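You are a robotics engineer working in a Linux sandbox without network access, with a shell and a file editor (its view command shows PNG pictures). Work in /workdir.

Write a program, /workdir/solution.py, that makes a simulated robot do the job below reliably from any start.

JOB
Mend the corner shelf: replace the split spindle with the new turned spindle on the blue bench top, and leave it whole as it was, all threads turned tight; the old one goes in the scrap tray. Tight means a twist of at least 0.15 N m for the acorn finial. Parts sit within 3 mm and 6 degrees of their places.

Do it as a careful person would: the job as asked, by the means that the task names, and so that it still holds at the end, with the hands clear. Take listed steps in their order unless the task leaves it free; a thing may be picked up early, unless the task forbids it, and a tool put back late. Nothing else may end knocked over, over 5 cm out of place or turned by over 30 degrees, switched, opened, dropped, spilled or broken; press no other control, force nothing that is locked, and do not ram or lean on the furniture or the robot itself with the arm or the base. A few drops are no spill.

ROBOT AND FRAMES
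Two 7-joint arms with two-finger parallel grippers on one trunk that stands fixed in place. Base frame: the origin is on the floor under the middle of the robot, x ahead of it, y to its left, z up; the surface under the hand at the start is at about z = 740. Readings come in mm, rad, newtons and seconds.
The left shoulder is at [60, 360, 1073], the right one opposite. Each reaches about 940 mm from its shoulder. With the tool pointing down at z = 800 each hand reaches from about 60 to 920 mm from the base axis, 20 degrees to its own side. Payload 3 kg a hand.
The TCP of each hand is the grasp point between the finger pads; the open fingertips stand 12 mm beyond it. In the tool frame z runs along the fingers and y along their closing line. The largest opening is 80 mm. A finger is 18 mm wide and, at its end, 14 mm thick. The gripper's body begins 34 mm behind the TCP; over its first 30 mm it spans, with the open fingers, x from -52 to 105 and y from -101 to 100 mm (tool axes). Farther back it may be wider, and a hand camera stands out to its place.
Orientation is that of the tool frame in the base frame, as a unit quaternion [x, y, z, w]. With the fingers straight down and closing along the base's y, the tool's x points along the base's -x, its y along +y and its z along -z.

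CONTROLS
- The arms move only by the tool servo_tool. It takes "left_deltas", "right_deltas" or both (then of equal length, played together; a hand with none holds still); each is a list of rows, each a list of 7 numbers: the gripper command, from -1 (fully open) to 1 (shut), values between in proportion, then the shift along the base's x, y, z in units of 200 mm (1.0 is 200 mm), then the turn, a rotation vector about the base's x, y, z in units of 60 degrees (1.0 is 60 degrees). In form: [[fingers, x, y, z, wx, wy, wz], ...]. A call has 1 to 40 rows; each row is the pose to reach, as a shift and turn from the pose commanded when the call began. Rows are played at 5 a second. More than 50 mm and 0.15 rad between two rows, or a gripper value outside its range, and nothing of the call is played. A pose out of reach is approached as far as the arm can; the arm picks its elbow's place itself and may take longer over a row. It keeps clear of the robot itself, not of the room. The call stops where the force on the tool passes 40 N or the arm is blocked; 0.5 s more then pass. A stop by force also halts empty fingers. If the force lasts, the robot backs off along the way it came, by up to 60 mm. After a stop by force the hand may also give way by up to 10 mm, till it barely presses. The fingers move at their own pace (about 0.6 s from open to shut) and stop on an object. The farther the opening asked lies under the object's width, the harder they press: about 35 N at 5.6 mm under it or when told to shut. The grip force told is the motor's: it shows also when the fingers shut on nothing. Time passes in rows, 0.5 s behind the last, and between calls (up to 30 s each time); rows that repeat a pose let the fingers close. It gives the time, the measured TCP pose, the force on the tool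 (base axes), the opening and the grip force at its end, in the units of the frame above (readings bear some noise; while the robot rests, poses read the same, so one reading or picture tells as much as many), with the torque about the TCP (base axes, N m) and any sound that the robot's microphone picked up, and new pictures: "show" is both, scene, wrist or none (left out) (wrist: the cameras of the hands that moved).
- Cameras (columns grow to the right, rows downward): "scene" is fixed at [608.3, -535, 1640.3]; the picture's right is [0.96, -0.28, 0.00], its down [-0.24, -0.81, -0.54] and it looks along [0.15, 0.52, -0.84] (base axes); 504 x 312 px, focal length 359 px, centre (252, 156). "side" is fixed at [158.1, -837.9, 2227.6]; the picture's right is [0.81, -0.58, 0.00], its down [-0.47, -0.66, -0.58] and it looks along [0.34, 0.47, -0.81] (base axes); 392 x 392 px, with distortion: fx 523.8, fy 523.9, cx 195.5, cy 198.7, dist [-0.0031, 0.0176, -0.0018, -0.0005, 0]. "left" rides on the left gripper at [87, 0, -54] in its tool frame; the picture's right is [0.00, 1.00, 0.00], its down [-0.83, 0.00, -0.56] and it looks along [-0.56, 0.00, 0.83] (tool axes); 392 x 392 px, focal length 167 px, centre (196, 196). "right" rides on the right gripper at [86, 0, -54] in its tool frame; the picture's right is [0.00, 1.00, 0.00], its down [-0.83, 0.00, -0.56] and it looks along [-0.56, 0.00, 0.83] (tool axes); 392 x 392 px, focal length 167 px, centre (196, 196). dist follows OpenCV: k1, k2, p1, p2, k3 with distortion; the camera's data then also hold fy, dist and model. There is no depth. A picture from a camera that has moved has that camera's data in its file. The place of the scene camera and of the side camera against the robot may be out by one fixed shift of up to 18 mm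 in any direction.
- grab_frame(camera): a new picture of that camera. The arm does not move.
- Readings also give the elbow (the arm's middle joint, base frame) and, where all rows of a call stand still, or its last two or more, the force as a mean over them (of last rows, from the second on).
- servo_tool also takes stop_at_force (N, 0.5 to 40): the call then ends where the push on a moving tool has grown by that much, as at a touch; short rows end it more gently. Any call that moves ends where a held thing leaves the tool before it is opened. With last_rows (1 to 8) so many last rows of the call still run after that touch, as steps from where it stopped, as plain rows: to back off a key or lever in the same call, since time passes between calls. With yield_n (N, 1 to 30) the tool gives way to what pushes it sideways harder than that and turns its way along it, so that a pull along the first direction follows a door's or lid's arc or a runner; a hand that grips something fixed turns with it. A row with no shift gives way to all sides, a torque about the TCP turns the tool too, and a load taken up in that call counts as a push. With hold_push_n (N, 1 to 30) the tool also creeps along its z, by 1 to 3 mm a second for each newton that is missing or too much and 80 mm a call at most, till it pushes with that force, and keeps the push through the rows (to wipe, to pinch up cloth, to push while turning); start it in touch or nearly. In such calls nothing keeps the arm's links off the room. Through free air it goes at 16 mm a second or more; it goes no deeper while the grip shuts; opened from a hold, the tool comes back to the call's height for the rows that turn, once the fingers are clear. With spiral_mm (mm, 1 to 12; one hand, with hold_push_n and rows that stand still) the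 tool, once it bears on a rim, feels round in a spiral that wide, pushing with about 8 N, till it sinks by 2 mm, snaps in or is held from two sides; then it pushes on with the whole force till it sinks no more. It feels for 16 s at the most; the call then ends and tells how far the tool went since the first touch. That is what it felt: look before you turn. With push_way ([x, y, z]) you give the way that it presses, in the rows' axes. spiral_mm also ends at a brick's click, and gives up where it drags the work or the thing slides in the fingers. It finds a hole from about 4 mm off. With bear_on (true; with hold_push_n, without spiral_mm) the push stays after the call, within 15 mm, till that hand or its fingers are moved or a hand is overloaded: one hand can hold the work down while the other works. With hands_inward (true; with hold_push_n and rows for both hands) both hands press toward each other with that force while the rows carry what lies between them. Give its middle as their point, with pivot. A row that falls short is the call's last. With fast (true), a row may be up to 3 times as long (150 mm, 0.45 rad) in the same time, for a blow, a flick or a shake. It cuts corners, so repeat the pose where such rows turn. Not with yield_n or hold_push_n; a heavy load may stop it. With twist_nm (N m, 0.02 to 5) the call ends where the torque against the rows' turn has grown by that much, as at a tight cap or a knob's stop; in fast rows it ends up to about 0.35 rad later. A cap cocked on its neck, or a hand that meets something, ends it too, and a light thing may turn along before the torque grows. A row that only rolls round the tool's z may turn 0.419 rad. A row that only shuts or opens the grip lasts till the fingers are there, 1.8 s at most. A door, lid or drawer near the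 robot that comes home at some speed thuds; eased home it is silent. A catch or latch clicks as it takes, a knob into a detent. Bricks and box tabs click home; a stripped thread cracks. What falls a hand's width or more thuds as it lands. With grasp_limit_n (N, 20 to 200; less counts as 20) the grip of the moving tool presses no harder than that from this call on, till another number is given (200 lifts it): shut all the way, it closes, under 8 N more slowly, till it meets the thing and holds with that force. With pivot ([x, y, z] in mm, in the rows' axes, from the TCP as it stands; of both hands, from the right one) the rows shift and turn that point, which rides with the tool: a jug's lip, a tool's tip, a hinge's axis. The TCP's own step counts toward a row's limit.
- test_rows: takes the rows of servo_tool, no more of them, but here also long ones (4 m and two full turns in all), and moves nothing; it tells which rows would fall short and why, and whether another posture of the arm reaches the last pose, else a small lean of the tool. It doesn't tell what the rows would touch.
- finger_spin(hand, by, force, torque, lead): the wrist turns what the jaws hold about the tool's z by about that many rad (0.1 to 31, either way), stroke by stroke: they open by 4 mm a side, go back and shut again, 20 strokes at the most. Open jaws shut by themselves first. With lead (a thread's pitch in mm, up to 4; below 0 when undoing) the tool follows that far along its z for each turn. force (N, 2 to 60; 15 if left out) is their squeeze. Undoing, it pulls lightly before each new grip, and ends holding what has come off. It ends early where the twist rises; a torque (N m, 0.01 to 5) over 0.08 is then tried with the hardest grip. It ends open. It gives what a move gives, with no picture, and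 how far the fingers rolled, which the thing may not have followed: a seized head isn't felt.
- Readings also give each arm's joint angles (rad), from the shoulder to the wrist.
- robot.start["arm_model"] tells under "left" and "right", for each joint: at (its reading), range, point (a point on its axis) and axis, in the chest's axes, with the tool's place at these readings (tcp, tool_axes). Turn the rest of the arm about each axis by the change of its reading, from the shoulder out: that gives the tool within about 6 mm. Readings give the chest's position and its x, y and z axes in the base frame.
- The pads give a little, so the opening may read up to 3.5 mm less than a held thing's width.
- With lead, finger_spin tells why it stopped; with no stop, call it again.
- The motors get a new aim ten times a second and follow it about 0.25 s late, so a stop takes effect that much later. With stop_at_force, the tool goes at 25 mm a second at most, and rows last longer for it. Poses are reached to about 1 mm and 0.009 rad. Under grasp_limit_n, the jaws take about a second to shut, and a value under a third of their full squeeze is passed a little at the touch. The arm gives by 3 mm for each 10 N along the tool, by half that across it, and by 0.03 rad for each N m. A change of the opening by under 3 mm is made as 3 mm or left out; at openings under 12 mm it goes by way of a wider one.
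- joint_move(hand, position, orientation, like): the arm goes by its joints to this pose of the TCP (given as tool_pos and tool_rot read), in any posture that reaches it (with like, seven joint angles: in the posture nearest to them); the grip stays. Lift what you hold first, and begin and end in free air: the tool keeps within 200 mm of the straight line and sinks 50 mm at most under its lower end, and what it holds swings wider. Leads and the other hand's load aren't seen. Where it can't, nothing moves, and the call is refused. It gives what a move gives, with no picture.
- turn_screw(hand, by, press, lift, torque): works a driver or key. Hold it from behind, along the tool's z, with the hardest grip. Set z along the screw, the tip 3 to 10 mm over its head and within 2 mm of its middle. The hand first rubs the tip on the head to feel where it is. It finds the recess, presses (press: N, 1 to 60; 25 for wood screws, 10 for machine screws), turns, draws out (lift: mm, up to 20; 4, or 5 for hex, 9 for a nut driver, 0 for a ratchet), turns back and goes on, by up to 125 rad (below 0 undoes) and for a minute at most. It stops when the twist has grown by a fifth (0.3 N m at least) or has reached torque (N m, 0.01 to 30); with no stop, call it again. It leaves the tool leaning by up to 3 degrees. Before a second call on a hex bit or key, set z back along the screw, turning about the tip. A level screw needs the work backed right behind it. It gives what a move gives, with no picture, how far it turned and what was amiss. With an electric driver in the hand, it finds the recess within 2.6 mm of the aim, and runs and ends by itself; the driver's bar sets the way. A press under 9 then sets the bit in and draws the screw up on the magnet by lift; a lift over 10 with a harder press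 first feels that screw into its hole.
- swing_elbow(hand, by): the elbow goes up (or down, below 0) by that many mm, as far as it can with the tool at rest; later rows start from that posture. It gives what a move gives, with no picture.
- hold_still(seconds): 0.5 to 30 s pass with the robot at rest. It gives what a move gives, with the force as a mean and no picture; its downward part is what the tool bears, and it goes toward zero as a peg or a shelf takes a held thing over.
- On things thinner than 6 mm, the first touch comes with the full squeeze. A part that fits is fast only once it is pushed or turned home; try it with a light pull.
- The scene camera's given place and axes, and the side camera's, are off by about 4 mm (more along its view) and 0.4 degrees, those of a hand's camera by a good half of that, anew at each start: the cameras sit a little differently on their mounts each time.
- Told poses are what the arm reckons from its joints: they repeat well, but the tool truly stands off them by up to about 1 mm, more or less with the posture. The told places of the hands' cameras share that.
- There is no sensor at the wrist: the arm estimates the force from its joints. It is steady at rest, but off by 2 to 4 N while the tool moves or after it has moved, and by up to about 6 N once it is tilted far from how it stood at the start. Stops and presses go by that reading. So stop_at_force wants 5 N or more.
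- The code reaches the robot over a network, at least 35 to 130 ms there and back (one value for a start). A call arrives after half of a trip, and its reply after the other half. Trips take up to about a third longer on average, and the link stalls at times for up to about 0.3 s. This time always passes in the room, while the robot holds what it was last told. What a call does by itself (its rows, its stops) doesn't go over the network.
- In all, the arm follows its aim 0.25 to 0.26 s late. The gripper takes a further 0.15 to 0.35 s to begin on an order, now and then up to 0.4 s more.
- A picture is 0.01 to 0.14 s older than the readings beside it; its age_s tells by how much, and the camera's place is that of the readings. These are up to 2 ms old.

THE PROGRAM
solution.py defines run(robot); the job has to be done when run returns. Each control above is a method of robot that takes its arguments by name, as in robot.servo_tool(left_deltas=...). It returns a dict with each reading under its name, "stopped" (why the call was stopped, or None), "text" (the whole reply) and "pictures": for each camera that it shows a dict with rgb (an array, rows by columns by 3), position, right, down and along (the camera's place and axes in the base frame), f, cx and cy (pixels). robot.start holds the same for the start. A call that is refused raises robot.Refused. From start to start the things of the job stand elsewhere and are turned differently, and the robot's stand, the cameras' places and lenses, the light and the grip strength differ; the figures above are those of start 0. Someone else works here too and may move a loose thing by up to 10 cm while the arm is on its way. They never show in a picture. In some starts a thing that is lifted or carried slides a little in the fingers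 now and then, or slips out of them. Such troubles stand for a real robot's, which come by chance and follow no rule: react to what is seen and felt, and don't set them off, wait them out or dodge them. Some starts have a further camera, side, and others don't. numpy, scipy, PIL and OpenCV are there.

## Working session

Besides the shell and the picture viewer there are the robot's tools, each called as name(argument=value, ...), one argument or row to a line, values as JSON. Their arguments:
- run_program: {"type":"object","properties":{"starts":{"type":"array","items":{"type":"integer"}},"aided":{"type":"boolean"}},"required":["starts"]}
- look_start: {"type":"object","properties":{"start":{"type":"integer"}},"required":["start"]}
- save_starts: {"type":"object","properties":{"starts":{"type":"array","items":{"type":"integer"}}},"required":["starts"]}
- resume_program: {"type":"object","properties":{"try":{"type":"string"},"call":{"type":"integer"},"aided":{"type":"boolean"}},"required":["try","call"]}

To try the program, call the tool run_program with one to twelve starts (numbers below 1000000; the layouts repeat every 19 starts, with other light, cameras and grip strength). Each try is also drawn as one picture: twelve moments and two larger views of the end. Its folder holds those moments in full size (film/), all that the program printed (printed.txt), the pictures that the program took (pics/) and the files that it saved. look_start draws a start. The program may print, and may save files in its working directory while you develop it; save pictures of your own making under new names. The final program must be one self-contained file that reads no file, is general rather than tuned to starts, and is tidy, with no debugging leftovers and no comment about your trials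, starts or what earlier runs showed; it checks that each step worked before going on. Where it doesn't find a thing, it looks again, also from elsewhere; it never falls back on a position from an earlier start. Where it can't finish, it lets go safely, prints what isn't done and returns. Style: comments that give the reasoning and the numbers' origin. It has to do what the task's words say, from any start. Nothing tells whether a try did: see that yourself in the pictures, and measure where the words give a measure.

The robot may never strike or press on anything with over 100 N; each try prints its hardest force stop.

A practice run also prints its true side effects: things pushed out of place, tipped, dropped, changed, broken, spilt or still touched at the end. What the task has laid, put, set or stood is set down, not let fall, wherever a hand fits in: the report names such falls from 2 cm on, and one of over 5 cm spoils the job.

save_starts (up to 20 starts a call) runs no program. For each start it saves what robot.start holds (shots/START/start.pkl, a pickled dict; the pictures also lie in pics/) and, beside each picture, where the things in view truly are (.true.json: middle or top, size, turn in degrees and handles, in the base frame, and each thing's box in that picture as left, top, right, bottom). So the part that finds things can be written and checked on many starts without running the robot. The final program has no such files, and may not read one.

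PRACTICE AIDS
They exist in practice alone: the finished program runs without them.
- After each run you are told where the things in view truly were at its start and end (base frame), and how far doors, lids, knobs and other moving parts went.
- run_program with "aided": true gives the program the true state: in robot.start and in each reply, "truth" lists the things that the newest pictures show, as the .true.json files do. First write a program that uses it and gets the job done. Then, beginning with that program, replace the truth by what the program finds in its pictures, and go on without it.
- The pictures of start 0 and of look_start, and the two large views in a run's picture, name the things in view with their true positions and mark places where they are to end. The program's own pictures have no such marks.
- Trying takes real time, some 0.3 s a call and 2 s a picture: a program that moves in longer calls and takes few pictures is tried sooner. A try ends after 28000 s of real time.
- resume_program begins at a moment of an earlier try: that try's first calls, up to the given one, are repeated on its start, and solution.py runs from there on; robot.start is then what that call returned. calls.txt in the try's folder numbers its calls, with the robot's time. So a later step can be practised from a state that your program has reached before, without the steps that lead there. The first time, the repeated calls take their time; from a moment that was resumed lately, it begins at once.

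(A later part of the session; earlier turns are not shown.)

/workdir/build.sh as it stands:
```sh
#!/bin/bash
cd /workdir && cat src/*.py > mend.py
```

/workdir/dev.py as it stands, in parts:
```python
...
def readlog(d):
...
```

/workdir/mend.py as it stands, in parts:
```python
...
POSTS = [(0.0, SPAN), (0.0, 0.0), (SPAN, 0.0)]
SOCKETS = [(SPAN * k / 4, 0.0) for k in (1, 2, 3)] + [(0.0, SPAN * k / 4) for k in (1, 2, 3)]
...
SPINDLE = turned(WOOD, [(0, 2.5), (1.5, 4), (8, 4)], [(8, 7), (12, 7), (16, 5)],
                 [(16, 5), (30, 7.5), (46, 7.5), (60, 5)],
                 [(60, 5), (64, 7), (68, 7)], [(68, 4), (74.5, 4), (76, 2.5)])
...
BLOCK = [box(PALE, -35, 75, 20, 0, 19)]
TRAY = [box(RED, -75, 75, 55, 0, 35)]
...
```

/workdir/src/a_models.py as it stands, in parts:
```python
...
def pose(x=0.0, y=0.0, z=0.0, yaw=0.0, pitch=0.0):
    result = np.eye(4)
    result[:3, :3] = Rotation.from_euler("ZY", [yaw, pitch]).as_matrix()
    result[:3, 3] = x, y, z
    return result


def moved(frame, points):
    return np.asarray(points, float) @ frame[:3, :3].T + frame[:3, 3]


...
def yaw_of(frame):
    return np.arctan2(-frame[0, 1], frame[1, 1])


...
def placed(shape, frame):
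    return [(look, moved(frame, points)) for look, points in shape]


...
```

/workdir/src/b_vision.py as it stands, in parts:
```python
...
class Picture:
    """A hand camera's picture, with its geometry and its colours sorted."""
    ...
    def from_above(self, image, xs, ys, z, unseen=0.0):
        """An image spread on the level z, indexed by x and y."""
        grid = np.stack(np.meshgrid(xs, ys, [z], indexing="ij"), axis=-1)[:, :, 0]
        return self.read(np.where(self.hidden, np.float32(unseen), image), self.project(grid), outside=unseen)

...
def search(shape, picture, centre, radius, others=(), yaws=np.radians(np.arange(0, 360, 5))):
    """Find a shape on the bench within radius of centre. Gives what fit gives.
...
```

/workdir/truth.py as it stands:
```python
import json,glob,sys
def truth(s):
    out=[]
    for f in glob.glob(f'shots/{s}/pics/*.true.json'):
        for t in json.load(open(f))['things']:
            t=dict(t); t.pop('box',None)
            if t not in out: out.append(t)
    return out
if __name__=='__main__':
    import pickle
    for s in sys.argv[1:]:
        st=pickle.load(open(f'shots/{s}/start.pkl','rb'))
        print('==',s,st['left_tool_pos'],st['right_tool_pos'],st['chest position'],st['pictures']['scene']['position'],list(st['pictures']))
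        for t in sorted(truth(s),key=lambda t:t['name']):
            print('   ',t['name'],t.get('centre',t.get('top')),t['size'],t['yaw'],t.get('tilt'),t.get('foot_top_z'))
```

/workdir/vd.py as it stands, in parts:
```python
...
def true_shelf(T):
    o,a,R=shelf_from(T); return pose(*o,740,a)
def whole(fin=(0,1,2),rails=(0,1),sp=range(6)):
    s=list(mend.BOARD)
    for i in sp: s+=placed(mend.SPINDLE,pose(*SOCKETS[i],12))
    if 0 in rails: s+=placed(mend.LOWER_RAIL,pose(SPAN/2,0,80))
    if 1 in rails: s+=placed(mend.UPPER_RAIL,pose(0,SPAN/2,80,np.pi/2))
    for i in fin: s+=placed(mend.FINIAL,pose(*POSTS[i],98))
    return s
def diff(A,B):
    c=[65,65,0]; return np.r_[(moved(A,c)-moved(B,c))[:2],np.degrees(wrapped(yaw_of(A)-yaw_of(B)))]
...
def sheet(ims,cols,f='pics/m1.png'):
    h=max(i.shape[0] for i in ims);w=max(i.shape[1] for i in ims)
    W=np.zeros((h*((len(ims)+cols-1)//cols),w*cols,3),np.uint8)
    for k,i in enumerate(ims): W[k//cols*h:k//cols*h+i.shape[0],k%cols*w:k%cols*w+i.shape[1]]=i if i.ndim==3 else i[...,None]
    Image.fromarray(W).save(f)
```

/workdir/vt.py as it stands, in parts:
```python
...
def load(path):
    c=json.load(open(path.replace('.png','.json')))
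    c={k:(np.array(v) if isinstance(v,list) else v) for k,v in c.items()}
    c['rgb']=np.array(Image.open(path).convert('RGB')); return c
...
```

View /workdir/start0/pics/000_scene.png

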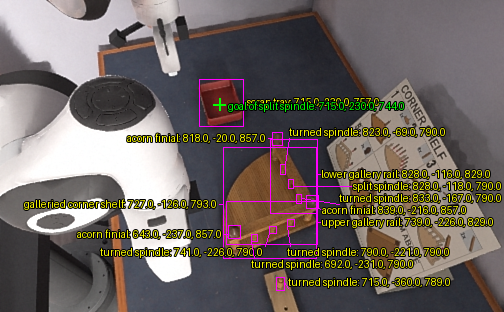

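```bash
cd /workdir; python truth.py 0 1 | cut -c1-200; cat solution.py; ls runs; cat dims.py | head -40
```

```text
== 0 [594.6, 124.8, 1070.9] [540.8, -289.6, 1104.8] [-0.2, -0.0, 1072.8] [ 608.3 -535.  1640.3] ['scene', 'right', 'left', 'side']
    acorn finial [839.0, -216.0, 857.0] [26.0, 26.0, 38.0] 96.0 0 [838.0, 876.0]
    acorn finial [818.0, -20.0, 857.0] [26.0, 26.0, 38.0] 96.0 0 [838.0, 876.0]
    acorn finial [643.0, -237.0, 857.0] [26.0, 26.0, 38.0] 96.0 0 [838.0, 876.0]
    galleried corner shelf [727.0, -126.0, 793.0] [238.0, 238.0, 105.0] 96.0 0 [740.0, 845.0]
    lower gallery rail [828.0, -116.0, 829.0] [225.0, 24.0, 18.0] 96.0 0 [820.0, 838.0]
    scrap tray [715.0, 230.0, 744.0] [144.0, 104.0] -90.0 None None
    scrap tray [715.0, 230.0, 757.0] [150.0, 110.0, 35.0] -90.0 0 [740.0, 775.0]
    split spindle [828.0, -118.0, 790.0] [15.0, 15.0, 76.0] 96.0 0 [752.0, 828.0]
    turned spindle [833.0, -167.0, 790.0] [15.0, 15.0, 76.0] 96.0 0 [752.0, 828.0]
    turned spindle [715.0, -360.0, 789.0] [15.0, 15.0, 76.0] -90.0 0 [751.0, 827.0]
    turned spindle [823.0, -69.0, 790.0] [15.0, 15.0, 76.0] 96.0 0 [752.0, 828.0]
    turned spindle [790.0, -221.0, 790.0] [15.0, 15.0, 76.0] 96.0 0 [752.0, 828.0]
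    turned spindle [741.0, -226.0, 790.0] [15.0, 15.0, 76.0] 96.0 0 [752.0, 828.0]
    turned spindle [692.0, -231.0, 790.0] [15.0, 15.0, 76.0] 96.0 0 [752.0, 828.0]
    upper gallery rail [739.0, -226.0, 829.0] [225.0, 24.0, 18.0] -174.0 0 [820.0, 838.0]
== 1 [529.0, 198.6, 1089.4] [496.0, -295.7, 1126.5] [-0.0, 0.0, 1073.0] [ 154.5 -537.6 1417.1] ['scene', 'right', 'left', 'side']
    acorn finial [692.0, -154.0, 857.0] [26.0, 26.0, 38.0] 111.0 0 [838.0, 876.0]
    acorn finial [620.0, 30.0, 857.0] [26.0, 26.0, 38.0] 111.0 0 [838.0, 876.0]
    acorn finial [508.0, -225.0, 857.0] [26.0, 26.0, 38.0] 111.0 0 [838.0, 876.0]
    galleried corner shelf [561.0, -96.0, 793.0] [238.0, 238.0, 105.0] 111.0 0 [740.0, 845.0]
    lower gallery rail [656.0, -60.0, 829.0] [225.0, 24.0, 18.0] 111.0 0 [820.0, 838.0]
    scrap tray [615.0, 230.0, 744.0] [144.0, 104.0] -90.0 None None
    scrap tray [615.0, 230.0, 757.0] [150.0, 110.0, 35.0] -90.0 0 [740.0, 775.0]
    split spindle [656.0, -62.0, 790.0] [15.0, 15.0, 76.0] 111.0 0 [752.0, 828.0]
    turned spindle [674.0, -108.0, 790.0] [15.0, 15.0, 76.0] 111.0 0 [752.0, 828.0]
    turned spindle [615.0, -360.0, 789.0] [15.0, 15.0, 76.0] -90.0 0 [751.0, 827.0]
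    turned spindle [638.0, -16.0, 790.0] [15.0, 15.0, 76.0] 111.0 0 [752.0, 828.0]
    turned spindle [646.0, -172.0, 790.0] [15.0, 15.0, 76.0] 111.0 0 [752.0, 828.0]
    turned spindle [600.0, -190.0, 790.0] [15.0, 15.0, 76.0] 111.0 0 [752.0, 828.0]
    turned spindle [554.0, -207.0, 790.0] [15.0, 15.0, 76.0] 111.0 0 [752.0, 828.0]
    upper gallery rail [598.0, -190.0, 829.0] [225.0, 24.0, 18.0] -159.0 0 [820.0, 838.0]
import sys; sys.path.insert(0,'/workdir')
from dev import *
from dims import shelf_from
def fine(h,p,R=None):
    p=np.array(p,float)
    h.move(p,R,hold=1)
    e=h.p-p
    if np.abs(e[:2]).max()>0.25: h.move(h.cp-e,hold=1)
def run(robot):
    quiet(); t0=time.time()
    robot=Rec(robot)
    h=H(robot,'right')
    r=h.shot('scene'); o,a,R=shelf_from(r['truth']); show(r,'split'); print(o,np.degrees(a),o+R@[98.5,0])
    h.by([0,0,-16]); h.shot()
    h.by([0,0,-12],stop_at_force=5,step=2); near(h.shot(),h.p,'split')
    h.move(w=40); h.by([0,0,90]); near(h.shot(),h.p,'split')
    for name,loc,dy,park in (('lower',[100.5,0],0,[560,-590]),('upper',[0,100.5],-np.pi/2,[560,-520])):
        h.move([*park,900],down(0),w=50)
        r=h.shot(); t=things(r,name)[0]; print(t)
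        fine(h,[*t['centre'][:2],754]); h.move(w=0); g=h.p[:2]-t['centre'][:2]
        h.move([*park,900]); near(h.shot(),h.p,name)
        for off,da in (([0,0],0),([0,1.0],0),([1.0,0],0),([0,-1.7],0),([-1.7,0],0),([0,0],0.9),([0,2.5],0),([0,0],0)):
            o,a,R=shelf_from(h.shot('scene')['truth'])
            print('TEST',name,off,da,o,np.degrees(a))
            c=o+R@(np.array(loc)+off)
            h.move([*c,max(h.cp[2],866)],down(a+dy+np.radians(da)))
            fine(h,[*c,866]); near(h.shot(),h.p,name)
            h.by([0,0,-34],stop_at_force=6,step=2); r=h.shot(); near(r,h.p,name)
            if h.p[2]>836:
                show(r,'turned','split')
                h.move(hold=20,hold_push_n=8,spiral_mm=3,tag='spiral'); near(h.shot(),h.p,name)
            h.move([*h.cp[:2],866],step=6)
        h.by([0,0,-34],stop_at_force=6,step=2)
        h.move(w=50); h.by([0,0,70]); near(h.shot(),h.p,name)
        print(time.time()-t0)
002_start1
003_start1
004_start1
005_start1
006_start0
006_start10
006_start13
006_start14
006_start15
006_start17
006_start2
006_start3
006_start4
006_start5
006_start6
006_start7
007_start1
008_start1
009_start19
009_start20
009_start21
009_start22
009_start25
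009_start26
009_start27
009_start29
009_start33
009_start34
009_start36
009_start37
010_start1
011_start1
012_start1
013_start1
013_start3
014_start1
from dev import *
from truth import truth
import glob
def shelf_from(T):
    g=lambda n:[t for t in T if t['name'].startswith(n) and 'centre' in t]
    sh=g('gall')[0]; a=np.radians(sh['yaw']); R=np.array([[np.cos(a),-np.sin(a)],[np.sin(a),np.cos(a)]])
    o=np.array(sh['centre'][:2])-R@[101.5,101.5]
    nom=np.array([[0,0],[197,0],[0,197],[49.25,0],[98.5,0],[147.75,0],[0,49.25],[0,98.5],[0,147.75]])
    P=[];Q=[]
    for t in g('acorn')+g('turned')+g('split'):
        l=R.T@(np.array(t['centre'][:2])-o); d=np.linalg.norm(nom-l,axis=1)
        if d.min()<5 and t['centre'][2] in(790,857): P.append(t['centre'][:2]);Q.append(nom[d.argmin()])
    P.append(sh['centre'][:2]);Q.append([101.25,101.25])
    P=np.array(P);Q=np.array(Q);p=P-P.mean(0);q=Q-Q.mean(0)
    if len(P)>3: a=np.arctan2((q[:,0]*p[:,1]-q[:,1]*p[:,0]).sum(),(p*q).sum())
    R=np.array([[np.cos(a),-np.sin(a)],[np.sin(a),np.cos(a)]])
    return P.mean(0)-R@Q.mean(0),a,R
if __name__=='__main__':
    Ts=[truth(s) for s in range(19)]+[readlog(d)[0][2]['truth'] for d in glob.glob('runs/009*')]
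    acc={}
    for T in Ts:
        o,a,R=shelf_from(T)
        for t in T:
            if 'centre' in t and t['centre'][2] in (790,793,829,857):
                l=R.T@(np.array(t['centre'][:2])-o)
                acc.setdefault((t['name'],*np.round(l/49.25).astype(int).tolist()),[]).append(l)
    for k,v in sorted(acc.items()): print(k,np.mean(v,0),np.std(v,0),len(v))
```

```bash
cd /workdir; cat > t7.py <<'E'
from vd import *
from truth import truth
import glob
def row(s,TT):
    T=true_shelf(TT); P=moved(T,[(*p,0) for p in POSTS])[:,:2]; sp=moved(T,(*SOCKETS[1],0))[:2]
    b=[t['centre'][:2]+[t['yaw']] for t in TT if t['name'].startswith('turned') and t['centre'][2]==789]
    tr=[t['centre'][:2]+[t['yaw']] for t in TT if t['name'].startswith('scrap') and 'centre' in t]
    print(s,'yaw',round(np.degrees(yaw_of(T))),P.round(0).tolist(),'R',np.linalg.norm(P-[60,-360],axis=1).round(0),'split L',np.linalg.norm(sp-[60,360]).round(0),'R',np.linalg.norm(sp-[60,-360]).round(0),'block',b,'tray',tr, 'trayR',[np.linalg.norm(np.array(t[:2])-[60,-360]).round(0) for t in tr])
for s in range(19): row(s,truth(s))
for d in sorted(glob.glob('runs/009*')): row(d[-2:],readlog(d)[0][2]['truth'])
E
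python t7.py; cat runs/014_start1/calls.txt | head -30; sed -n 1,60p runs/014_start1/out.txt | cut -c1-260
```

```text
0 yaw 96 [[643.0, -237.0], [839.0, -216.0], [818.0, -20.0]] R [596. 792. 831.] split L 905.0 R 806.0 block [[715.0, -360.0, -90.0]] tray [[715.0, 230.0, -90.0]] trayR [np.float64(882.0)]
1 yaw 111 [[508.0, -225.0], [692.0, -154.0], [620.0, 30.0]] R [468. 665. 683.] split L 730.0 R 666.0 block [[615.0, -360.0, -90.0]] tray [[615.0, 230.0, -90.0]] trayR [np.float64(810.0)]
2 yaw -176 [[782.0, -170.0], [769.0, 27.0], [573.0, 14.0]] R [747. 808. 635.] split L 699.0 R 720.0 block [[615.0, -260.0, -90.0]] tray [[620.0, 154.0, -20.0]] trayR [np.float64(760.0)]
3 yaw 163 [[535.0, -111.0], [593.0, 78.0], [405.0, 136.0]] R [536. 690. 604.] split L 507.0 R 641.0 block [[615.0, -260.0, -90.0]] tray [[615.0, 330.0, -90.0]] trayR [np.float64(886.0)]
4 yaw 105 [[588.0, -252.0], [778.0, -200.0], [727.0, -10.0]] R [539. 736. 753.] split L 835.0 R 738.0 block [[665.0, -310.0, -90.0]] tray [[665.0, 280.0, -90.0]] trayR [np.float64(881.0)]
5 yaw 162 [[685.0, -237.0], [746.0, -50.0], [558.0, 11.0]] R [637. 753. 621.] split L 703.0 R 683.0 block [[615.0, -360.0, -90.0]] tray [[615.0, 230.0, -90.0]] trayR [np.float64(810.0)]
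6 yaw -176 [[739.0, -247.0], [725.0, -50.0], [529.0, -64.0]] R [688. 734. 554.] split L 704.0 R 643.0 block [[615.0, -310.0, -90.0]] tray [[630.0, 94.0, -151.0]] trayR [np.float64(729.0)]
7 yaw 104 [[403.0, -118.0], [594.0, -69.0], [546.0, 122.0]] R [420. 608. 684.] split L 610.0 R 640.0 block [[615.0, -260.0, -90.0]] tray [] trayR []
8 yaw 142 [[519.0, -195.0], [641.0, -40.0], [486.0, 81.0]] R [488. 663. 613.] split L 607.0 R 631.0 block [[615.0, -310.0, -90.0]] tray [[615.0, 280.0, -90.0]] trayR [np.float64(847.0)]
9 yaw 113 [[514.0, -278.0], [696.0, -202.0], [621.0, -20.0]] R [462. 656. 656.] split L 762.0 R 648.0 block [[615.0, -360.0, -90.0]] tray [[615.0, 230.0, -90.0]] trayR [np.float64(810.0)]
10 yaw -147 [[643.0, -49.0], [536.0, 116.0], [371.0, 8.0]] R [661. 673. 482.] split L 493.0 R 577.0 block [[665.0, -310.0, -90.0]] tray [] trayR []
11 yaw 125 [[550.0, -330.0], [712.0, -217.0], [599.0, -56.0]] R [491. 667. 619.] split L 775.0 R 636.0 block [[615.0, -410.0, -90.0]] tray [[615.0, 180.0, -90.0]] trayR [np.float64(774.0)]
12 yaw 127 [[478.0, -280.0], [635.0, -161.0], [516.0, -4.0]] R [426. 609. 579.] split L 680.0 R 586.0 block [[615.0, -360.0, -90.0]] tray [[615.0, 230.0, -90.0]] trayR [np.float64(810.0)]
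13 yaw 158 [[567.0, -386.0], [642.0, -204.0], [460.0, -129.0]] R [508. 603. 462.] split L 720.0 R 528.0 block [[615.0, -460.0, -90.0]] tray [[615.0, 130.0, -90.0]] trayR [np.float64(740.0)]
14 yaw 134 [[641.0, -90.0], [782.0, 47.0], [645.0, 188.0]] R [641. 829. 802.] split L 697.0 R 810.0 block [[615.0, -260.0, -90.0]] tray [[615.0, 330.0, -90.0]] trayR [np.float64(886.0)]
15 yaw 69 [[583.0, -124.0], [766.0, -196.0], [838.0, -12.0]] R [574. 725. 852.] split L 875.0 R 785.0 block [[665.0, -310.0, -90.0]] tray [[665.0, 280.0, -90.0]] trayR [np.float64(881.0)]
16 yaw 98 [[387.0, -216.0], [582.0, -187.0], [553.0, 8.0]] R [357. 550. 615.] split L 678.0 R 575.0 block [[615.0, -260.0, -90.0]] tray [[562.0, 165.0, 99.0]] trayR [np.float64(726.0)]
17 yaw 87 [[342.0, -233.0], [539.0, -243.0], [549.0, -47.0]] R [309. 493. 581.] split L 699.0 R 529.0 block [[615.0, -360.0, -90.0]] tray [] trayR []
18 yaw 107 [[511.0, -232.0], [699.0, -173.0], [640.0, 15.0]] R [469. 666. 691.] split L 751.0 R 671.0 block [[715.0, -360.0, -90.0]] tray [[715.0, 230.0, -90.0]] trayR [np.float64(882.0)]
19 yaw 96 [[643.0, -236.0], [839.0, -215.0], [818.0, -19.0]] R [596. 792. 831.] split L 904.0 R 806.0 block [[715.0, -360.0, -90.0]] tray [[715.0, 230.0, -90.0]] trayR [np.float64(882.0)]
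20 yaw 111 [[508.0, -225.0], [692.0, -154.0], [620.0, 30.0]] R [468. 665. 683.] split L 730.0 R 666.0 block [[615.0, -360.0, -90.0]] tray [[615.0, 230.0, -90.0]] trayR [np.float64(810.0)]
21 yaw -176 [[782.0, -170.0], [769.0, 27.0], [573.0, 14.0]] R [747. 808. 635.] split L 699.0 R 720.0 block [[615.0, -260.0, -90.0]] tray [[620.0, 154.0, -20.0]] trayR [np.float64(760.0)]
22 yaw 163 [[535.0, -110.0], [593.0, 78.0], [405.0, 136.0]] R [536. 690. 604.] split L 507.0 R 641.0 block [[615.0, -260.0, -90.0]] tray [[615.0, 330.0, -90.0]] trayR [np.float64(886.0)]
25 yaw -176 [[739.0, -247.0], [725.0, -51.0], [529.0, -64.0]] R [688. 734. 554.] split L 704.0 R 643.0 block [[615.0, -310.0, -90.0]] tray [[630.0, 94.0, -151.0]] trayR [np.float64(729.0)]
26 yaw 104 [[403.0, -118.0], [594.0, -69.0], [546.0, 122.0]] R [420. 608. 684.] split L 609.0 R 640.0 block [[615.0, -260.0, -90.0]] tray [[761.0, 138.0, -93.0]] trayR [np.float64(860.0)]
27 yaw 142 [[519.0, -195.0], [641.0, -40.0], [486.0, 82.0]] R [488. 663. 614.] split L 607.0 R 631.0 block [[615.0, -310.0, -90.0]] tray [[615.0, 280.0, -90.0]] trayR [np.float64(847.0)]
29 yaw -147 [[643.0, -49.0], [536.0, 116.0], [371.0, 8.0]] R [661. 673. 482.] split L 493.0 R 577.0 block [[665.0, -310.0, -90.0]] tray [[809.0, 50.0, 36.0]] trayR [np.float64(854.0)]
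33 yaw 134 [[641.0, -90.0], [782.0, 47.0], [645.0, 188.0]] R [641. 829. 802.] split L 697.0 R 810.0 block [[615.0, -260.0, -90.0]] tray [[615.0, 330.0, -90.0]] trayR [np.float64(886.0)]
34 yaw 69 [[583.0, -124.0], [766.0, -196.0], [838.0, -13.0]] R [574. 725. 852.] split L 876.0 R 785.0 block [[665.0, -310.0, -90.0]] tray [[665.0, 280.0, -90.0]] trayR [np.float64(881.0)]
36 yaw 87 [[342.0, -234.0], [539.0, -244.0], [549.0, -47.0]] R [309. 493. 580.] split L 700.0 R 529.0 block [[615.0, -360.0, -90.0]] tray [[648.0, 118.0, 83.0]] trayR [np.float64(758.0)]
37 yaw 107 [[511.0, -232.0], [699.0, -173.0], [640.0, 15.0]] R [469. 666. 691.] split L 751.0 R 671.0 block [[715.0, -360.0, -90.0]] tray [[715.0, 230.0, -90.0]] trayR [np.float64(882.0)]
1 2.2 s servo_tool
2 4.3 s servo_tool
3 5.7 s servo_tool
4 7.1 s servo_tool
5 14.3 s servo_tool
6 21.5 s servo_tool
7 28.9 s servo_tool
8 36.4 s servo_tool
9 43.7 s servo_tool
10 51.0 s servo_tool
11 58.7 s servo_tool
12 59.7 s servo_tool
13 61.3 s servo_tool
14 61.5 s grab_frame
15 62.5 s servo_tool
16 63.7 s servo_tool
17 63.9 s grab_frame
18 65.3 s servo_tool
19 66.7 s servo_tool
20 68.6 s servo_tool
21 69.8 s servo_tool
22 70.8 s servo_tool
23 71.0 s grab_frame
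24 72.2 s servo_tool
25 75.0 s servo_tool
26 76.5 s servo_tool
27 77.9 s servo_tool
28 85.1 s servo_tool
29 92.5 s servo_tool
30 100.0 s servo_tool
       split spindle [656.0, -65.0, 808.0] 111.0 0 [770.0, 846.0] 
[ 691.8  -155.91] 111.21769161810654 [656.15 -64.08]
284.4 move p [656.3 -63.5 810.2] e [0.5 0.4 0.7] [0. 0. 0.] yaw 21.4 F [-1.7, 0.8, -1.0] T [0.08, -0.37, -0.09] w 14.0 33.2  
285.9 move p [656.  -63.3 807.4] e [0.2 0.6 9.9] [-2.  -0.4  0. ] yaw 21.4 F [-2.1, 1.5, -1.0] T [-0.15, -0.4, -0.06] w 14.0 33.2 stopped in row 4 (right hand): the force on the tool changed by as much as was asked; the commanded pose now lies on the row's lin
      split [656.0, -64.0, 790.0] 111.0 0 [752.0, 828.0] [561.0, -98.0, 793.0] 111.0 0
287.3 move p [656.1 -63.3 807.3] e [ 0.1  0.  -0.1] [0. 0. 0.] yaw 21.4 F [-1.7, 0.9, -1.3] T [-0.08, -0.38, -0.03] w 40.0 0.0  
288.5 move p [655.5 -64.  897.6] e [-0.5 -0.7  0.2] [0. 0. 0.] yaw 21.4 F [-1.2, 0.2, -2.1] T [-0.05, -0.3, -0.11] w 40.0 0.1  
      split [656.0, -64.0, 790.0] 111.0 0 [752.0, 828.0] [561.0, -98.0, 793.0] 111.0 0
292.1 move p [ 559.9 -590.5  899.8] e [-0.1 -0.5 -0.2] [4. 2. 4.] yaw 0.2 F [-0.7, -1.1, -0.8] T [0.03, -0.11, -0.09] w 50.0 0.0  
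{'name': 'lower gallery rail', 'centre': [561.0, -590.0, 749.0], 'size': [225.0, 24.0, 18.0], 'yaw': 0.0, 'tilt': 0, 'foot_top_z': [740.0, 758.0]}
293.9 move p [ 560.4 -589.8  753.8] e [-0.6  0.2 -0.2] [2. 2. 2.] yaw 0.1 F [-1.0, 0.1, -2.1] T [0.25, -0.25, -0.28] w 50.0 0.0  
294.9 move p [ 561.2 -590.9  753.9] e [-0.4 -0.7 -0.3] [2. 2. 2.] yaw 0.1 F [-1.2, 0.1, -2.1] T [0.24, -0.29, -0.34] w 50.0 0.1  
296.7 move p [ 561.2 -590.9  753.8] e [-0.4 -0.7 -0.4] [2. 0. 2.] yaw 0.1 F [-1.3, 0.0, -2.2] T [0.23, -0.3, -0.36] w 23.8 33.6  
298.1 move p [ 559.6 -590.1  899.7] e [-0.4 -0.1 -0.3] [2. 2. 2.] yaw 0.1 F [-0.1, -0.6, -2.2] T [0.11, -0.27, -0.25] w 23.8 33.2  
      lower [559.0, -591.0, 895.0] 0.0 0 [886.0, 904.0] [561.0, -98.0, 793.0] 111.0 0
TEST lower [0, 0] 0 [ 691.79 -155.87] 111.23371767319347
301.8 move p [655.4 -62.8 899.7] e [ 0.01 -0.6  -0.3 ] [ 0.5 -2.8 -0.8] yaw 111.2 F [0.6, 0.4, -1.1] T [0.05, -0.11, -0.13] w 23.8 33.3  
302.9 move p [655.6 -63.  866.1] e [ 0.21 -0.8   0.1 ] [ 0.5 -2.8 -3.6] yaw 111.0 F [-1.1, -1.1, -1.3] T [0.19, -0.33, -0.19] w 23.8 33.3  
303.9 move p [655.3 -61.7 866. ] e [ 0.12 -0.3   0.1 ] [ 0.5 -2.8 -3.6] yaw 111.0 F [-1.0, -1.5, -1.7] T [0.17, -0.33, -0.18] w 23.8 33.1  
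      lower [655.0, -62.0, 861.0] 111.0 0 [851.0, 870.0] [561.0, -98.0, 793.0] 111.0 0
308.1 move p [655.1 -61.2 834.5] e [-0.08  0.2   2.6 ] [ 0.5 -2.8 -2.4] yaw 111.1 F [-2.2, -1.0, 2.5] T [0.26, -0.08, -0.03] w 23.8 33.0  
      lower [655.0, -62.0, 829.0] 111.0 0 [820.0, 838.0] [561.0, -98.0, 793.0] 111.0 0
310.1 move p [654.6 -61.9 865.9] e [-0.58 -0.5  -0.1 ] [-0.  -0.  -3.6] yaw 111.0 F [-1.4, -0.8, -1.4] T [0.19, -0.3, -0.1] w 23.8 33.1  
TEST lower [0, 1.0] 0 [ 691.79 -155.87] 111.23371767319347
311.0 move p [653.9 -62.6 865.9] e [-0.56 -0.04 -0.1 ] [ 0.5 -2.8 -3.6] yaw 111.0 F [-1.3, -0.5, -1.3] T [0.15, -0.27, -0.08] w 23.8 33.2  
312.2 move p [653.9 -62.6 865.8] e [-0.56 -0.04 -0.2 ] [ 0.5 -2.8 -3.6] yaw 111.0 F [-1.1, -0.6, -1.4] T [0.15, -0.26, -0.08] w 23.8 33.3  
313.2 move p [654.6 -63.5 866.5] e [-0.41 -0.98  0.3 ] [ 0.5 -2.8 -3.6] yaw 111.0 F [-0.4, -0.4, -1.1] T [0.12, -0.16, -0.1] w 23.8 33.4  
      lower [654.0, -64.0, 862.0] 111.0 0 [853.0, 871.0] [561.0, -98.0, 793.0] 111.0 0
317.4 move p [655.4 -62.4 834.2] e [0.39 0.12 2.  ] [ 0.5 -2.8 -3.6] yaw 111.0 F [-1.1, -1.8, 1.7] T [0.05, -0.1, 0.01] w 23.8 33.0  
      lower [655.0, -63.0, 829.0] 111.0 0 [820.0, 838.0] [561.0, -98.0, 793.0] 111.0 0
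319.4 move p [654.5 -63.2 865.9] e [-0.51 -0.68 -0.1 ] [-0.  -0.  -3.6] yaw 111.0 F [-1.5, -0.8, -1.7] T [-0.06, -0.22, -0.1] w 23.8 32.9  
TEST lower [1.0, 0] 0 [ 691.16 -156.71] 111.14102729668255
320.3 move p [654.6 -63.3 865.9] e [ 0.04 -1.26 -0.1 ] [ 0.5 -2.8 -1.9] yaw 111.0 F [-1.6, -0.9, -1.9] T [-0.05, -0.23, -0.08] w 23.8 33.6  
321.4 move p [654.6 -63.3 865.9] e [ 0.04 -1.26 -0.1 ] [ 0.5 -2.8 -1.9] yaw 111.0 F [-1.5, -1.1, -1.9] T [-0.03, -0.22, -0.09] w 23.8 33.2  
322.6 move p [654.5 -61.1 865.7] e [-0.01 -0.32 -0.4 ] [ 0.5 -2.8 -1.9] yaw 111.0 F [-1.6, -0.5, -2.0] T [-0.09, -0.29, -0.17] w 23.8 33.1  
      lower [654.0, -62.0, 861.0] 111.0 0 [852.0, 870.0] [560.0, -99.0, 793.0] 111.0 0
326.8 move p [654.6 -61.4 834.2] e [ 0.09 -0.62  2.1 ] [ 0.5 -2.8 -1.9] yaw 111.0 F [-2.1, -0.7, 2.0] T [0.0, -0.22, -0.13] w 23.8 32.9  
      lower [654.0, -62.0, 829.0] 111.0 0 [820.0, 838.0] [560.0, -99.0, 793.0] 111.0 0
328.8 move p [653.8 -61.  865.7] e [-0.71 -0.22 -0.3 ] [ 0.5 -2.8 -1.9] yaw 111.0 F [0.0, -0.3, -1.4] T [0.07, -0.28, -0.12] w 23.8 33.0  
TEST lower [0, -1.7] 0 [ 691.18 -156.53] 111.16742607416839
329.8 move p [656.1 -62.7 865.8] e [-0.37 -0.5  -0.2 ] [ 1.7 -1.1 -2.4] yaw 111.0 F [0.1, 0.4, -1.9] T [-0.07, -0.2, -0.12] w 23.8 33.2  
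330.8 move p [655.9 -62.5 865.6] e [-0.57 -0.3  -0.4 ] [-0.  -0.  -2.4] yaw 111.0 F [0.0, 0.1, -1.9] T [-0.04, -0.22, -0.11] w 23.8 33.2  
331.8 move p [657.6 -62.5 866.3] e [ 0.55 -0.6  -0.1 ] [ 0.5 -2.8 -2.4] yaw 111.0 F [-0.3, 0.7, -2.0] T [-0.01, -0.29, -0.04] w 23.8 33.1  
      lower [657.0, -63.0, 861.0] 111.0 0 [852.0, 870.0] [560.0, -99.0, 793.0] 111.0 0
333.9 move p [657.4 -62.2 859.1] e [ 0.35 -0.3  26.7 ] [ 0.5 -2.8 -2.4] yaw 111.0 F [0.1, 0.9, 0.0] T [-0.11, -0.25, 0.08] w 23.8 32.5 stopped in row 7 (right hand): the force on the tool changed by as much as was asked; the commanded pose now lies on the row'
      lower [657.0, -63.0, 854.0] 111.0 0 [845.0, 863.0] [560.0, -99.0, 793.0] 111.0 0
       turned spindle [673.0, -111.0, 790.0] 112.0 0 [752.0, 828.0] 
       turned spindle [615.0, -360.0, 789.0] -90.0 0 [751.0, 827.0] 
       turned spindle [638.0, -18.0, 790.0] 111.0 0 [752.0, 828.0] 
       turned spindle [645.0, -174.0, 790.0] 111.0 0 [752.0, 828.0] 
       turned spindle [599.0, -192.0, 790.0] 111.0 0 [752.0, 828.0] 
       turned spindle [554.0, -210.0, 790.0] 111.0 0 [752.0, 828.0] 
       split spindle [656.0, -65.0, 790.0] 111.0 0 [752.0, 828.0] 
340.2 spiral p [654.3 -60.5 834. ] e [ -3.1   1.7 -25.1] [-4.4  0.6 12.8] yaw 111.8 F [0.1, 0.7, -0.7] T [-0.12, -0.19, -0.03] w 23.8 32.9 stopped in row 21 (right hand): it sank and bears again, or is held from two sides; the commanded pose is now the measure
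      lower [654.0, -61.0, 829.0] 112.0 0 [820.0, 838.0] [560.0, -98.0, 793.0] 111.0 0
342.2 move p [654.6 -60.5 865.9] e [ 0.3  0.  -0.1] [0. 0. 0.] yaw 111.8 F [-0.5, -1.7, -2.2] T [0.11, -0.3, -0.3] w 23.8 33.1  
TEST lower [-1.7, 0] 0 [ 691.01 -155.54] 111.38341751854638
343.1 move p [655.5 -63.9 866.2] e [ 0.51 -0.36  0.2 ] [ 2.9  7.7 -0.6] yaw 111.3 F [-0.7, -1.4, -1.5] T [0.1, -0.29, -0.22] w 23.8 32.8  
344.1 move p [655.4 -63.7 866.2] e [ 0.41 -0.16  0.2 ] [ 2.9  7.7 -0.6] yaw 111.3 F [-0.6, -1.5, -1.5] T [0.1, -0.29, -0.22] w 23.8 32.8  
345.2 move p [655.4 -63.7 866.2] e [ 0.82 -0.32  0.4 ] [ 2.9  7.7 -0.6] yaw 111.3 F [-0.7, -1.3, -1.3] T [0.09, -0.29, -0.22] w 23.8 33.1  
```

```bash
cd /workdir; grep -h -B1 -A1 finger_spin runs/00[3-7]*/printed.txt runs/00[3-7]*/out.txt runs/01[0-3]*/out.txt 2>/dev/null | sed 's/ e \[.*yaw/ yaw/; s/ F \[.*\] w/ w/' | cut -c1-330 | head -70
```

```text
       galleried corner shelf [561.0, -96.0, 793.0] 111.0 0 [740.0, 845.0] 
17.6 finger_spin p [ 509.  -224.2  858.6] yaw -180.0 w 38.5 0.1  fingers rolled: -3.142 | strokes: 2
       acorn finial [691.0, -154.0, 857.0] 111.0 0 [838.0, 876.0] 
--
       galleried corner shelf [561.0, -96.0, 793.0] 111.0 0 [740.0, 845.0] 
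36.4 finger_spin p [ 508.3 -225.2  858.9] yaw -119.8 w 38.2 0.0  fingers rolled: -3.142 | strokes: 2
       acorn finial [692.0, -154.0, 857.0] 111.0 0 [838.0, 876.0] 
--
       galleried corner shelf [561.0, -96.0, 793.0] 111.0 0 [740.0, 845.0] 
65.3 finger_spin p [ 507.5 -225.1  859.1] yaw -119.7 w 38.2 0.0  fingers rolled: -3.142 | strokes: 3
       acorn finial [690.0, -155.0, 857.0] 111.0 0 [838.0, 876.0] 
--
       galleried corner shelf [559.0, -98.0, 793.0] 111.0 0 [740.0, 845.0] 
139.8 finger_spin p [ 505.5 -228.1  862.6] yaw -108.7 w 38.2 0.2  fingers rolled: -15.882 | strokes: 6
       acorn finial [688.0, -156.0, 857.0] 112.0 0 [838.0, 876.0] 
--
423.6 rows p [ 690.8 -156.9  861.3] yaw -176.2 w 35.6 0.0  
432.0 finger_spin p [ 690.1 -156.5  860.2] yaw 11.4 w 38.2 0.0  fingers rolled: 3.002 | strokes: 2
      acorn [690.0, -158.0, 858.0] -154.0 0 [839.0, 877.0] [560.0, -99.0, 793.0] 111.0 0
448.7 finger_spin p [ 690.4 -156.1  859.8] yaw -40.9 w 38.2 0.1  fingers rolled: 3.002 | strokes: 3
      acorn [690.0, -157.0, 858.0] 35.0 0 [839.0, 877.0] [560.0, -99.0, 793.0] 111.0 0
464.8 finger_spin p [ 690.4 -155.5  859.5] yaw -92.6 w 38.2 0.1  fingers rolled: 3.002 | strokes: 2
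      acorn [690.0, -157.0, 857.0] -137.0 0 [838.0, 876.0] [560.0, -99.0, 793.0] 111.0 0
--
      acorn [508.0, -225.0, 857.0] 180.0 0 [838.0, 876.0] [561.0, -96.0, 793.0] 111.0 0
23.9 finger_spin p [ 508.2 -224.9  857.9] yaw 0.3 w 38.5 0.0 the twist at the wrist rose to the torque asked for fingers rolled: 1.117 | strokes: 3 | stopped: the twist at the wrist rose to the torque asked for
      acorn [508.0, -225.0, 857.0] 110.0 0 [838.0, 876.0] [561.0, -96.0, 793.0] 111.0 0
36.1 finger_spin p [ 507.6 -224.9  857.8] yaw -7.8 w 38.2 0.1 the twist at the wrist rose to the torque asked for fingers rolled: 0.035 | strokes: 2 | stopped: the twist at the wrist rose to the torque asked for
      acorn [509.0, -226.0, 857.0] 97.0 0 [838.0, 876.0] [561.0, -97.0, 793.0] 111.0 0
48.1 finger_spin p [ 507.6 -224.9  857.9] yaw -10.8 w 38.5 0.0 the twist at the wrist rose to the torque asked for fingers rolled: 0.035 | strokes: 2 | stopped: the twist at the wrist rose to the torque asked for
      acorn [509.0, -226.0, 857.0] 94.0 0 [838.0, 876.0] [561.0, -97.0, 793.0] 111.0 0
60.6 finger_spin p [ 507.9 -224.8  858. ] yaw -18.8 w 38.5 0.1 the twist at the wrist rose to the torque asked for fingers rolled: 0.017 | strokes: 2 | stopped: the twist at the wrist rose to the torque asked for
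      acorn [509.0, -226.0, 857.0] 88.0 0 [838.0, 876.0] [561.0, -97.0, 793.0] 111.0 0
69.9 finger_spin p [ 507.8 -224.4  858.1] yaw -75.7 w 38.5 0.0  fingers rolled: 0.995 | strokes: 1
      acorn [508.0, -225.0, 857.0] 87.0 0 [838.0, 876.0] [561.0, -97.0, 793.0] 111.0 0
--
      acorn [691.0, -156.0, 857.0] 179.0 0 [838.0, 876.0] [561.0, -97.0, 793.0] 111.0 0
95.7 finger_spin p [ 691.6 -155.1  857.8] yaw -4.8 w 38.5 0.1 the twist at the wrist rose to the torque asked for fingers rolled: 1.1 | strokes: 3 | stopped: the twist at the wrist rose to the torque asked for
      acorn [691.0, -156.0, 857.0] 102.0 0 [838.0, 876.0] [561.0, -97.0, 793.0] 111.0 0
108.4 finger_spin p [ 691.6 -155.1  857.8] yaw -11.6 w 38.2 0.1 the twist at the wrist rose to the torque asked for fingers rolled: 0.035 | strokes: 2 | stopped: the twist at the wrist rose to the torque asked for
      acorn [691.0, -156.0, 857.0] 93.0 0 [838.0, 876.0] [561.0, -97.0, 793.0] 111.0 0
121.1 finger_spin p [ 691.4 -155.1  857.8] yaw -15.7 w 38.2 0.0 the twist at the wrist rose to the torque asked for fingers rolled: 0.035 | strokes: 2 | stopped: the twist at the wrist rose to the torque asked for
      acorn [691.0, -156.0, 857.0] 89.0 0 [838.0, 876.0] [561.0, -97.0, 793.0] 111.0 0
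134.0 finger_spin p [ 691.7 -155.3  857.9] yaw -24.2 w 38.5 0.0 the twist at the wrist rose to the torque asked for fingers rolled: 0.035 | strokes: 2 | stopped: the twist at the wrist rose to the torque asked for
      acorn [691.0, -156.0, 857.0] 83.0 0 [838.0, 876.0] [561.0, -97.0, 793.0] 111.0 0
142.7 finger_spin p [ 691.4 -155.1  857.9] yaw -81.7 w 38.5 0.0  fingers rolled: 0.995 | strokes: 1
      acorn [691.0, -156.0, 857.0] 82.0 0 [838.0, 876.0] [561.0, -97.0, 793.0] 111.0 0
--
      acorn [621.0, 27.0, 857.0] 180.0 0 [838.0, 876.0] [561.0, -98.0, 793.0] 111.0 0
169.4 finger_spin p [620.8  28.6 858.4] yaw -5.0 w 38.2 0.2 the twist at the wrist rose to the torque asked for fingers rolled: 1.117 | strokes: 3 | stopped: the twist at the wrist rose to the torque asked for
      acorn [621.0, 28.0, 857.0] 102.0 0 [838.0, 876.0] [560.0, -98.0, 793.0] 111.0 0
182.0 finger_spin p [620.7  28.6 858.4] yaw -6.7 w 38.2 0.1 the twist at the wrist rose to the torque asked for fingers rolled: 0.035 | strokes: 2 | stopped: the twist at the wrist rose to the torque asked for
      acorn [621.0, 28.0, 857.0] 98.0 0 [838.0, 876.0] [560.0, -98.0, 793.0] 111.0 0
194.6 finger_spin p [620.6  28.7 858.4] yaw -10.7 w 38.2 0.0 the twist at the wrist rose to the torque asked for fingers rolled: 0.017 | strokes: 2 | stopped: the twist at the wrist rose to the torque asked for
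      acorn [621.0, 28.0, 857.0] 94.0 0 [838.0, 876.0] [560.0, -98.0, 793.0] 111.0 0
207.4 finger_spin p [620.8  28.6 858.5] yaw -18.8 w 38.2 0.0 the twist at the wrist rose to the torque asked for fingers rolled: 0.035 | strokes: 2 | stopped: the twist at the wrist rose to the torque asked for
      acorn [620.0, 28.0, 857.0] 86.0 0 [838.0, 876.0] [560.0, -98.0, 793.0] 111.0 0
223.4 finger_spin p [622.3  29.9 858.3] yaw -79.1 w 38.5 0.1  fingers rolled: 0.995 | strokes: 2
      acorn [623.0, 27.0, 857.0] 82.0 0 [838.0, 876.0] [560.0, -98.0, 793.0] 110.0 0
--
      acorn [535.0, -111.0, 857.0] -128.0 0 [838.0, 876.0] [467.0, 11.0, 793.0] 163.0 0
23.1 finger_spin p [ 535.2 -110.7  858.2] yaw -5.8 w 38.3 0.0 the twist at the wrist rose to the torque asked for fingers rolled: 1.1 | strokes: 3 | stopped: the twist at the wrist rose to the torque asked for
      acorn [535.0, -111.0, 857.0] 158.0 0 [838.0, 876.0] [467.0, 11.0, 793.0] 163.0 0
35.4 finger_spin p [ 535.1 -110.4  858.1] yaw -11.0 w 38.3 0.0 the twist at the wrist rose to the torque asked for fingers rolled: 0.017 | strokes: 2 | stopped: the twist at the wrist rose to the torque asked for
      acorn [535.0, -111.0, 857.0] 154.0 0 [838.0, 876.0] [467.0, 11.0, 793.0] 163.0 0
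47.4 finger_spin p [ 535.  -110.4  858. ] yaw -17.2 w 38.3 0.1 the twist at the wrist rose to the torque asked for fingers rolled: 0.017 | strokes: 2 | stopped: the twist at the wrist rose to the torque asked for
      acorn [535.0, -111.0, 857.0] 148.0 0 [838.0, 876.0] [467.0, 11.0, 793.0] 163.0 0
59.5 finger_spin p [ 535.1 -110.7  858. ] yaw -27.4 w 38.5 0.1 the twist at the wrist rose to the torque asked for fingers rolled: 0.017 | strokes: 2 | stopped: the twist at the wrist rose to the torque asked for
      acorn [535.0, -111.0, 857.0] 140.0 0 [838.0, 876.0] [467.0, 11.0, 793.0] 163.0 0
68.3 finger_spin p [ 534.4 -112.2  858.2] yaw -84.5 w 38.5 0.2  fingers rolled: 0.995 | strokes: 1
```

```bash
cd /workdir; ./build.sh; cat > t4.py <<'E'
from vd import *
import pickle,time
from truth import truth
STOCK=BLOCK+placed(SPINDLE,pose(z=11)); ims=[]
for s in range(19):
    st=pickle.load(open(f'shots/{s}/start.pkl','rb')); TT=truth(s); T=true_shelf(TT); out=f'{s:2} '
    for side in ('right','left'):
        H=np.eye(4); H[:3,:3]=Rotation.from_quat(st[side+'_tool_rot']).as_matrix(); H[:3,3]=st[side+'_tool_pos']
        p=Picture(st['pictures'][side],H,80,np.zeros(6)); t0=time.time()
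        S,m=search(whole(),p,(620,-80),420)
        out+=f'| {diff(S,T).round(0) if S is not None else None} {m:.2f} '
        if side=='right':
            B,m=search(STOCK,p,(620,-250),350,placed(whole(),T))
            b=[t for t in TT if t['name'].startswith('turned') and t['centre'][2]==789]
            if B is not None: out+=f"B {(B[:2,3]-(b[0]['centre'][:2] if b else 0)).round(0)} {m:.2f}"
            g=np.arange(100,1100,4.),np.arange(-900,500,4.)
            ims.append((np.dstack([p.from_above(i,*g,740) for i in (p.wood*.7+p.red,p.paper+p.wood*.5,p.bench)])*255).clip(0,255).astype(np.uint8))
        else:
            B,m=search(TRAY,p,(620,200),350,placed(whole(),T))
            b=[t for t in TT if t['name'].startswith('scrap') and 'centre' in t]+[{'centre':[0,0],'yaw':0}]; b=b[0]
            if B is not None: out+=f"T {(B[:2,3]-b['centre'][:2]).round(0)} {(np.degrees(yaw_of(B))-b['yaw']+90)%180-90:.0f} {m:.2f}"
    print(out,round(time.time()-t0,1))
sheet(ims,5)
E
python t4.py
```

```text
 0 | [-2. -2. -0.] 0.89 B [-2. -0.] 0.74| [-6. -3.  0.] 0.90 T [-5. -4.] 0 0.82 2.3
 1 | [-2.  1. -0.] 0.96 B [-4.  3.] 0.85| [-1. -1. -0.] 0.98 T [1. 3.] -0 0.69 2.3
 2 | [5. 2. 0.] 0.93 B [6. 2.] 0.80| [ 2. -3.  0.] 0.99 T [ 5. -0.] -0 0.72 2.3
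 3 | [ 8. -3.  1.] 0.63 B [2. 2.] 0.82| [-1.  1. -1.] 0.80 T [3. 2.] -0 0.52 2.3
 4 | [-1. -1. -0.] 0.96 B [-1. -1.] 0.80| [ 6. -6. -1.] 0.73 T [4. 0.] 0 0.77 2.4
 5 | [ 3. -1.  1.] 0.85 B [2. 1.] 0.75| [-5.  0. -0.] 0.97 T [-1.  4.] 0 0.75 2.2
 6 | [ 0. -1.  0.] 0.87 B [-0.  1.] 0.73| [1. 2. 0.] 0.99 T [3. 6.] 0 0.86 2.5
 7 | [ 2. -3.  0.] 0.99 B [ 3. -1.] 0.73| [ 4. -6. -0.] 0.94 T [766. 135.] 85 0.79 2.4
 8 | [0. 1. 0.] 0.75 B [-0. -3.] 0.70| [-2. -7. -0.] 0.94 T [ 3. -1.] 0 0.70 2.3
 9 | [-1. -2. -0.] 0.88 B [-2. -0.] 0.81| [-0. -1. -0.] 0.98 T [2. 1.] -0 0.54 2.3
10 | [-2.  0. -0.] 0.93 B [ 1. -3.] 0.84| [-0.  3.  1.] 0.98 T [810.  55.] 37 0.68 2.2
11 | [ 2. -1. -0.] 0.71 B [1. 1.] 0.78| [-39.  45.  90.] 0.84 T [-1. -2.] -0 0.97 2.1
12 | [-3.  3.  0.] 0.99 B [-5.  3.] 0.78| [ 2. -0.  0.] 0.94 T [ 2. -1.] 0 0.45 2.4
13 | [-1. -1. -0.] 0.93 B [-1.  1.] 0.80| [ 4.  4. -0.] 0.88 T [ 1. -1.] -0 0.58 2.4
14 | [ 2. -4. -0.] 0.96 B [ 1. -2.] 0.71| [ 4. -2. -0.] 0.98 T [-0.  2.] 0 0.71 2.3
15 | [-1.  0.  0.] 0.96 B [-2.  1.] 0.81| [ 0. -3.  0.] 0.97 T [ 3. -1.] -0 0.55 2.5
16 | [-4.  2. -0.] 0.58 B [-2.  1.] 0.77| [-11.  67.  90.] 0.61 T [-1.  0.] 0 0.69 2.2
17 | [-2. -1. -0.] 0.97 B [-5.  1.] 0.81| [-0. -1. -0.] 0.97 T [650. 117.] 84 0.89 2.5
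18 | [ 3. -0. -0.] 0.93 B [2. 2.] 0.82| [ 1. -2. -0.] 0.97 T [-2. -1.] 1 0.66 2.4
```

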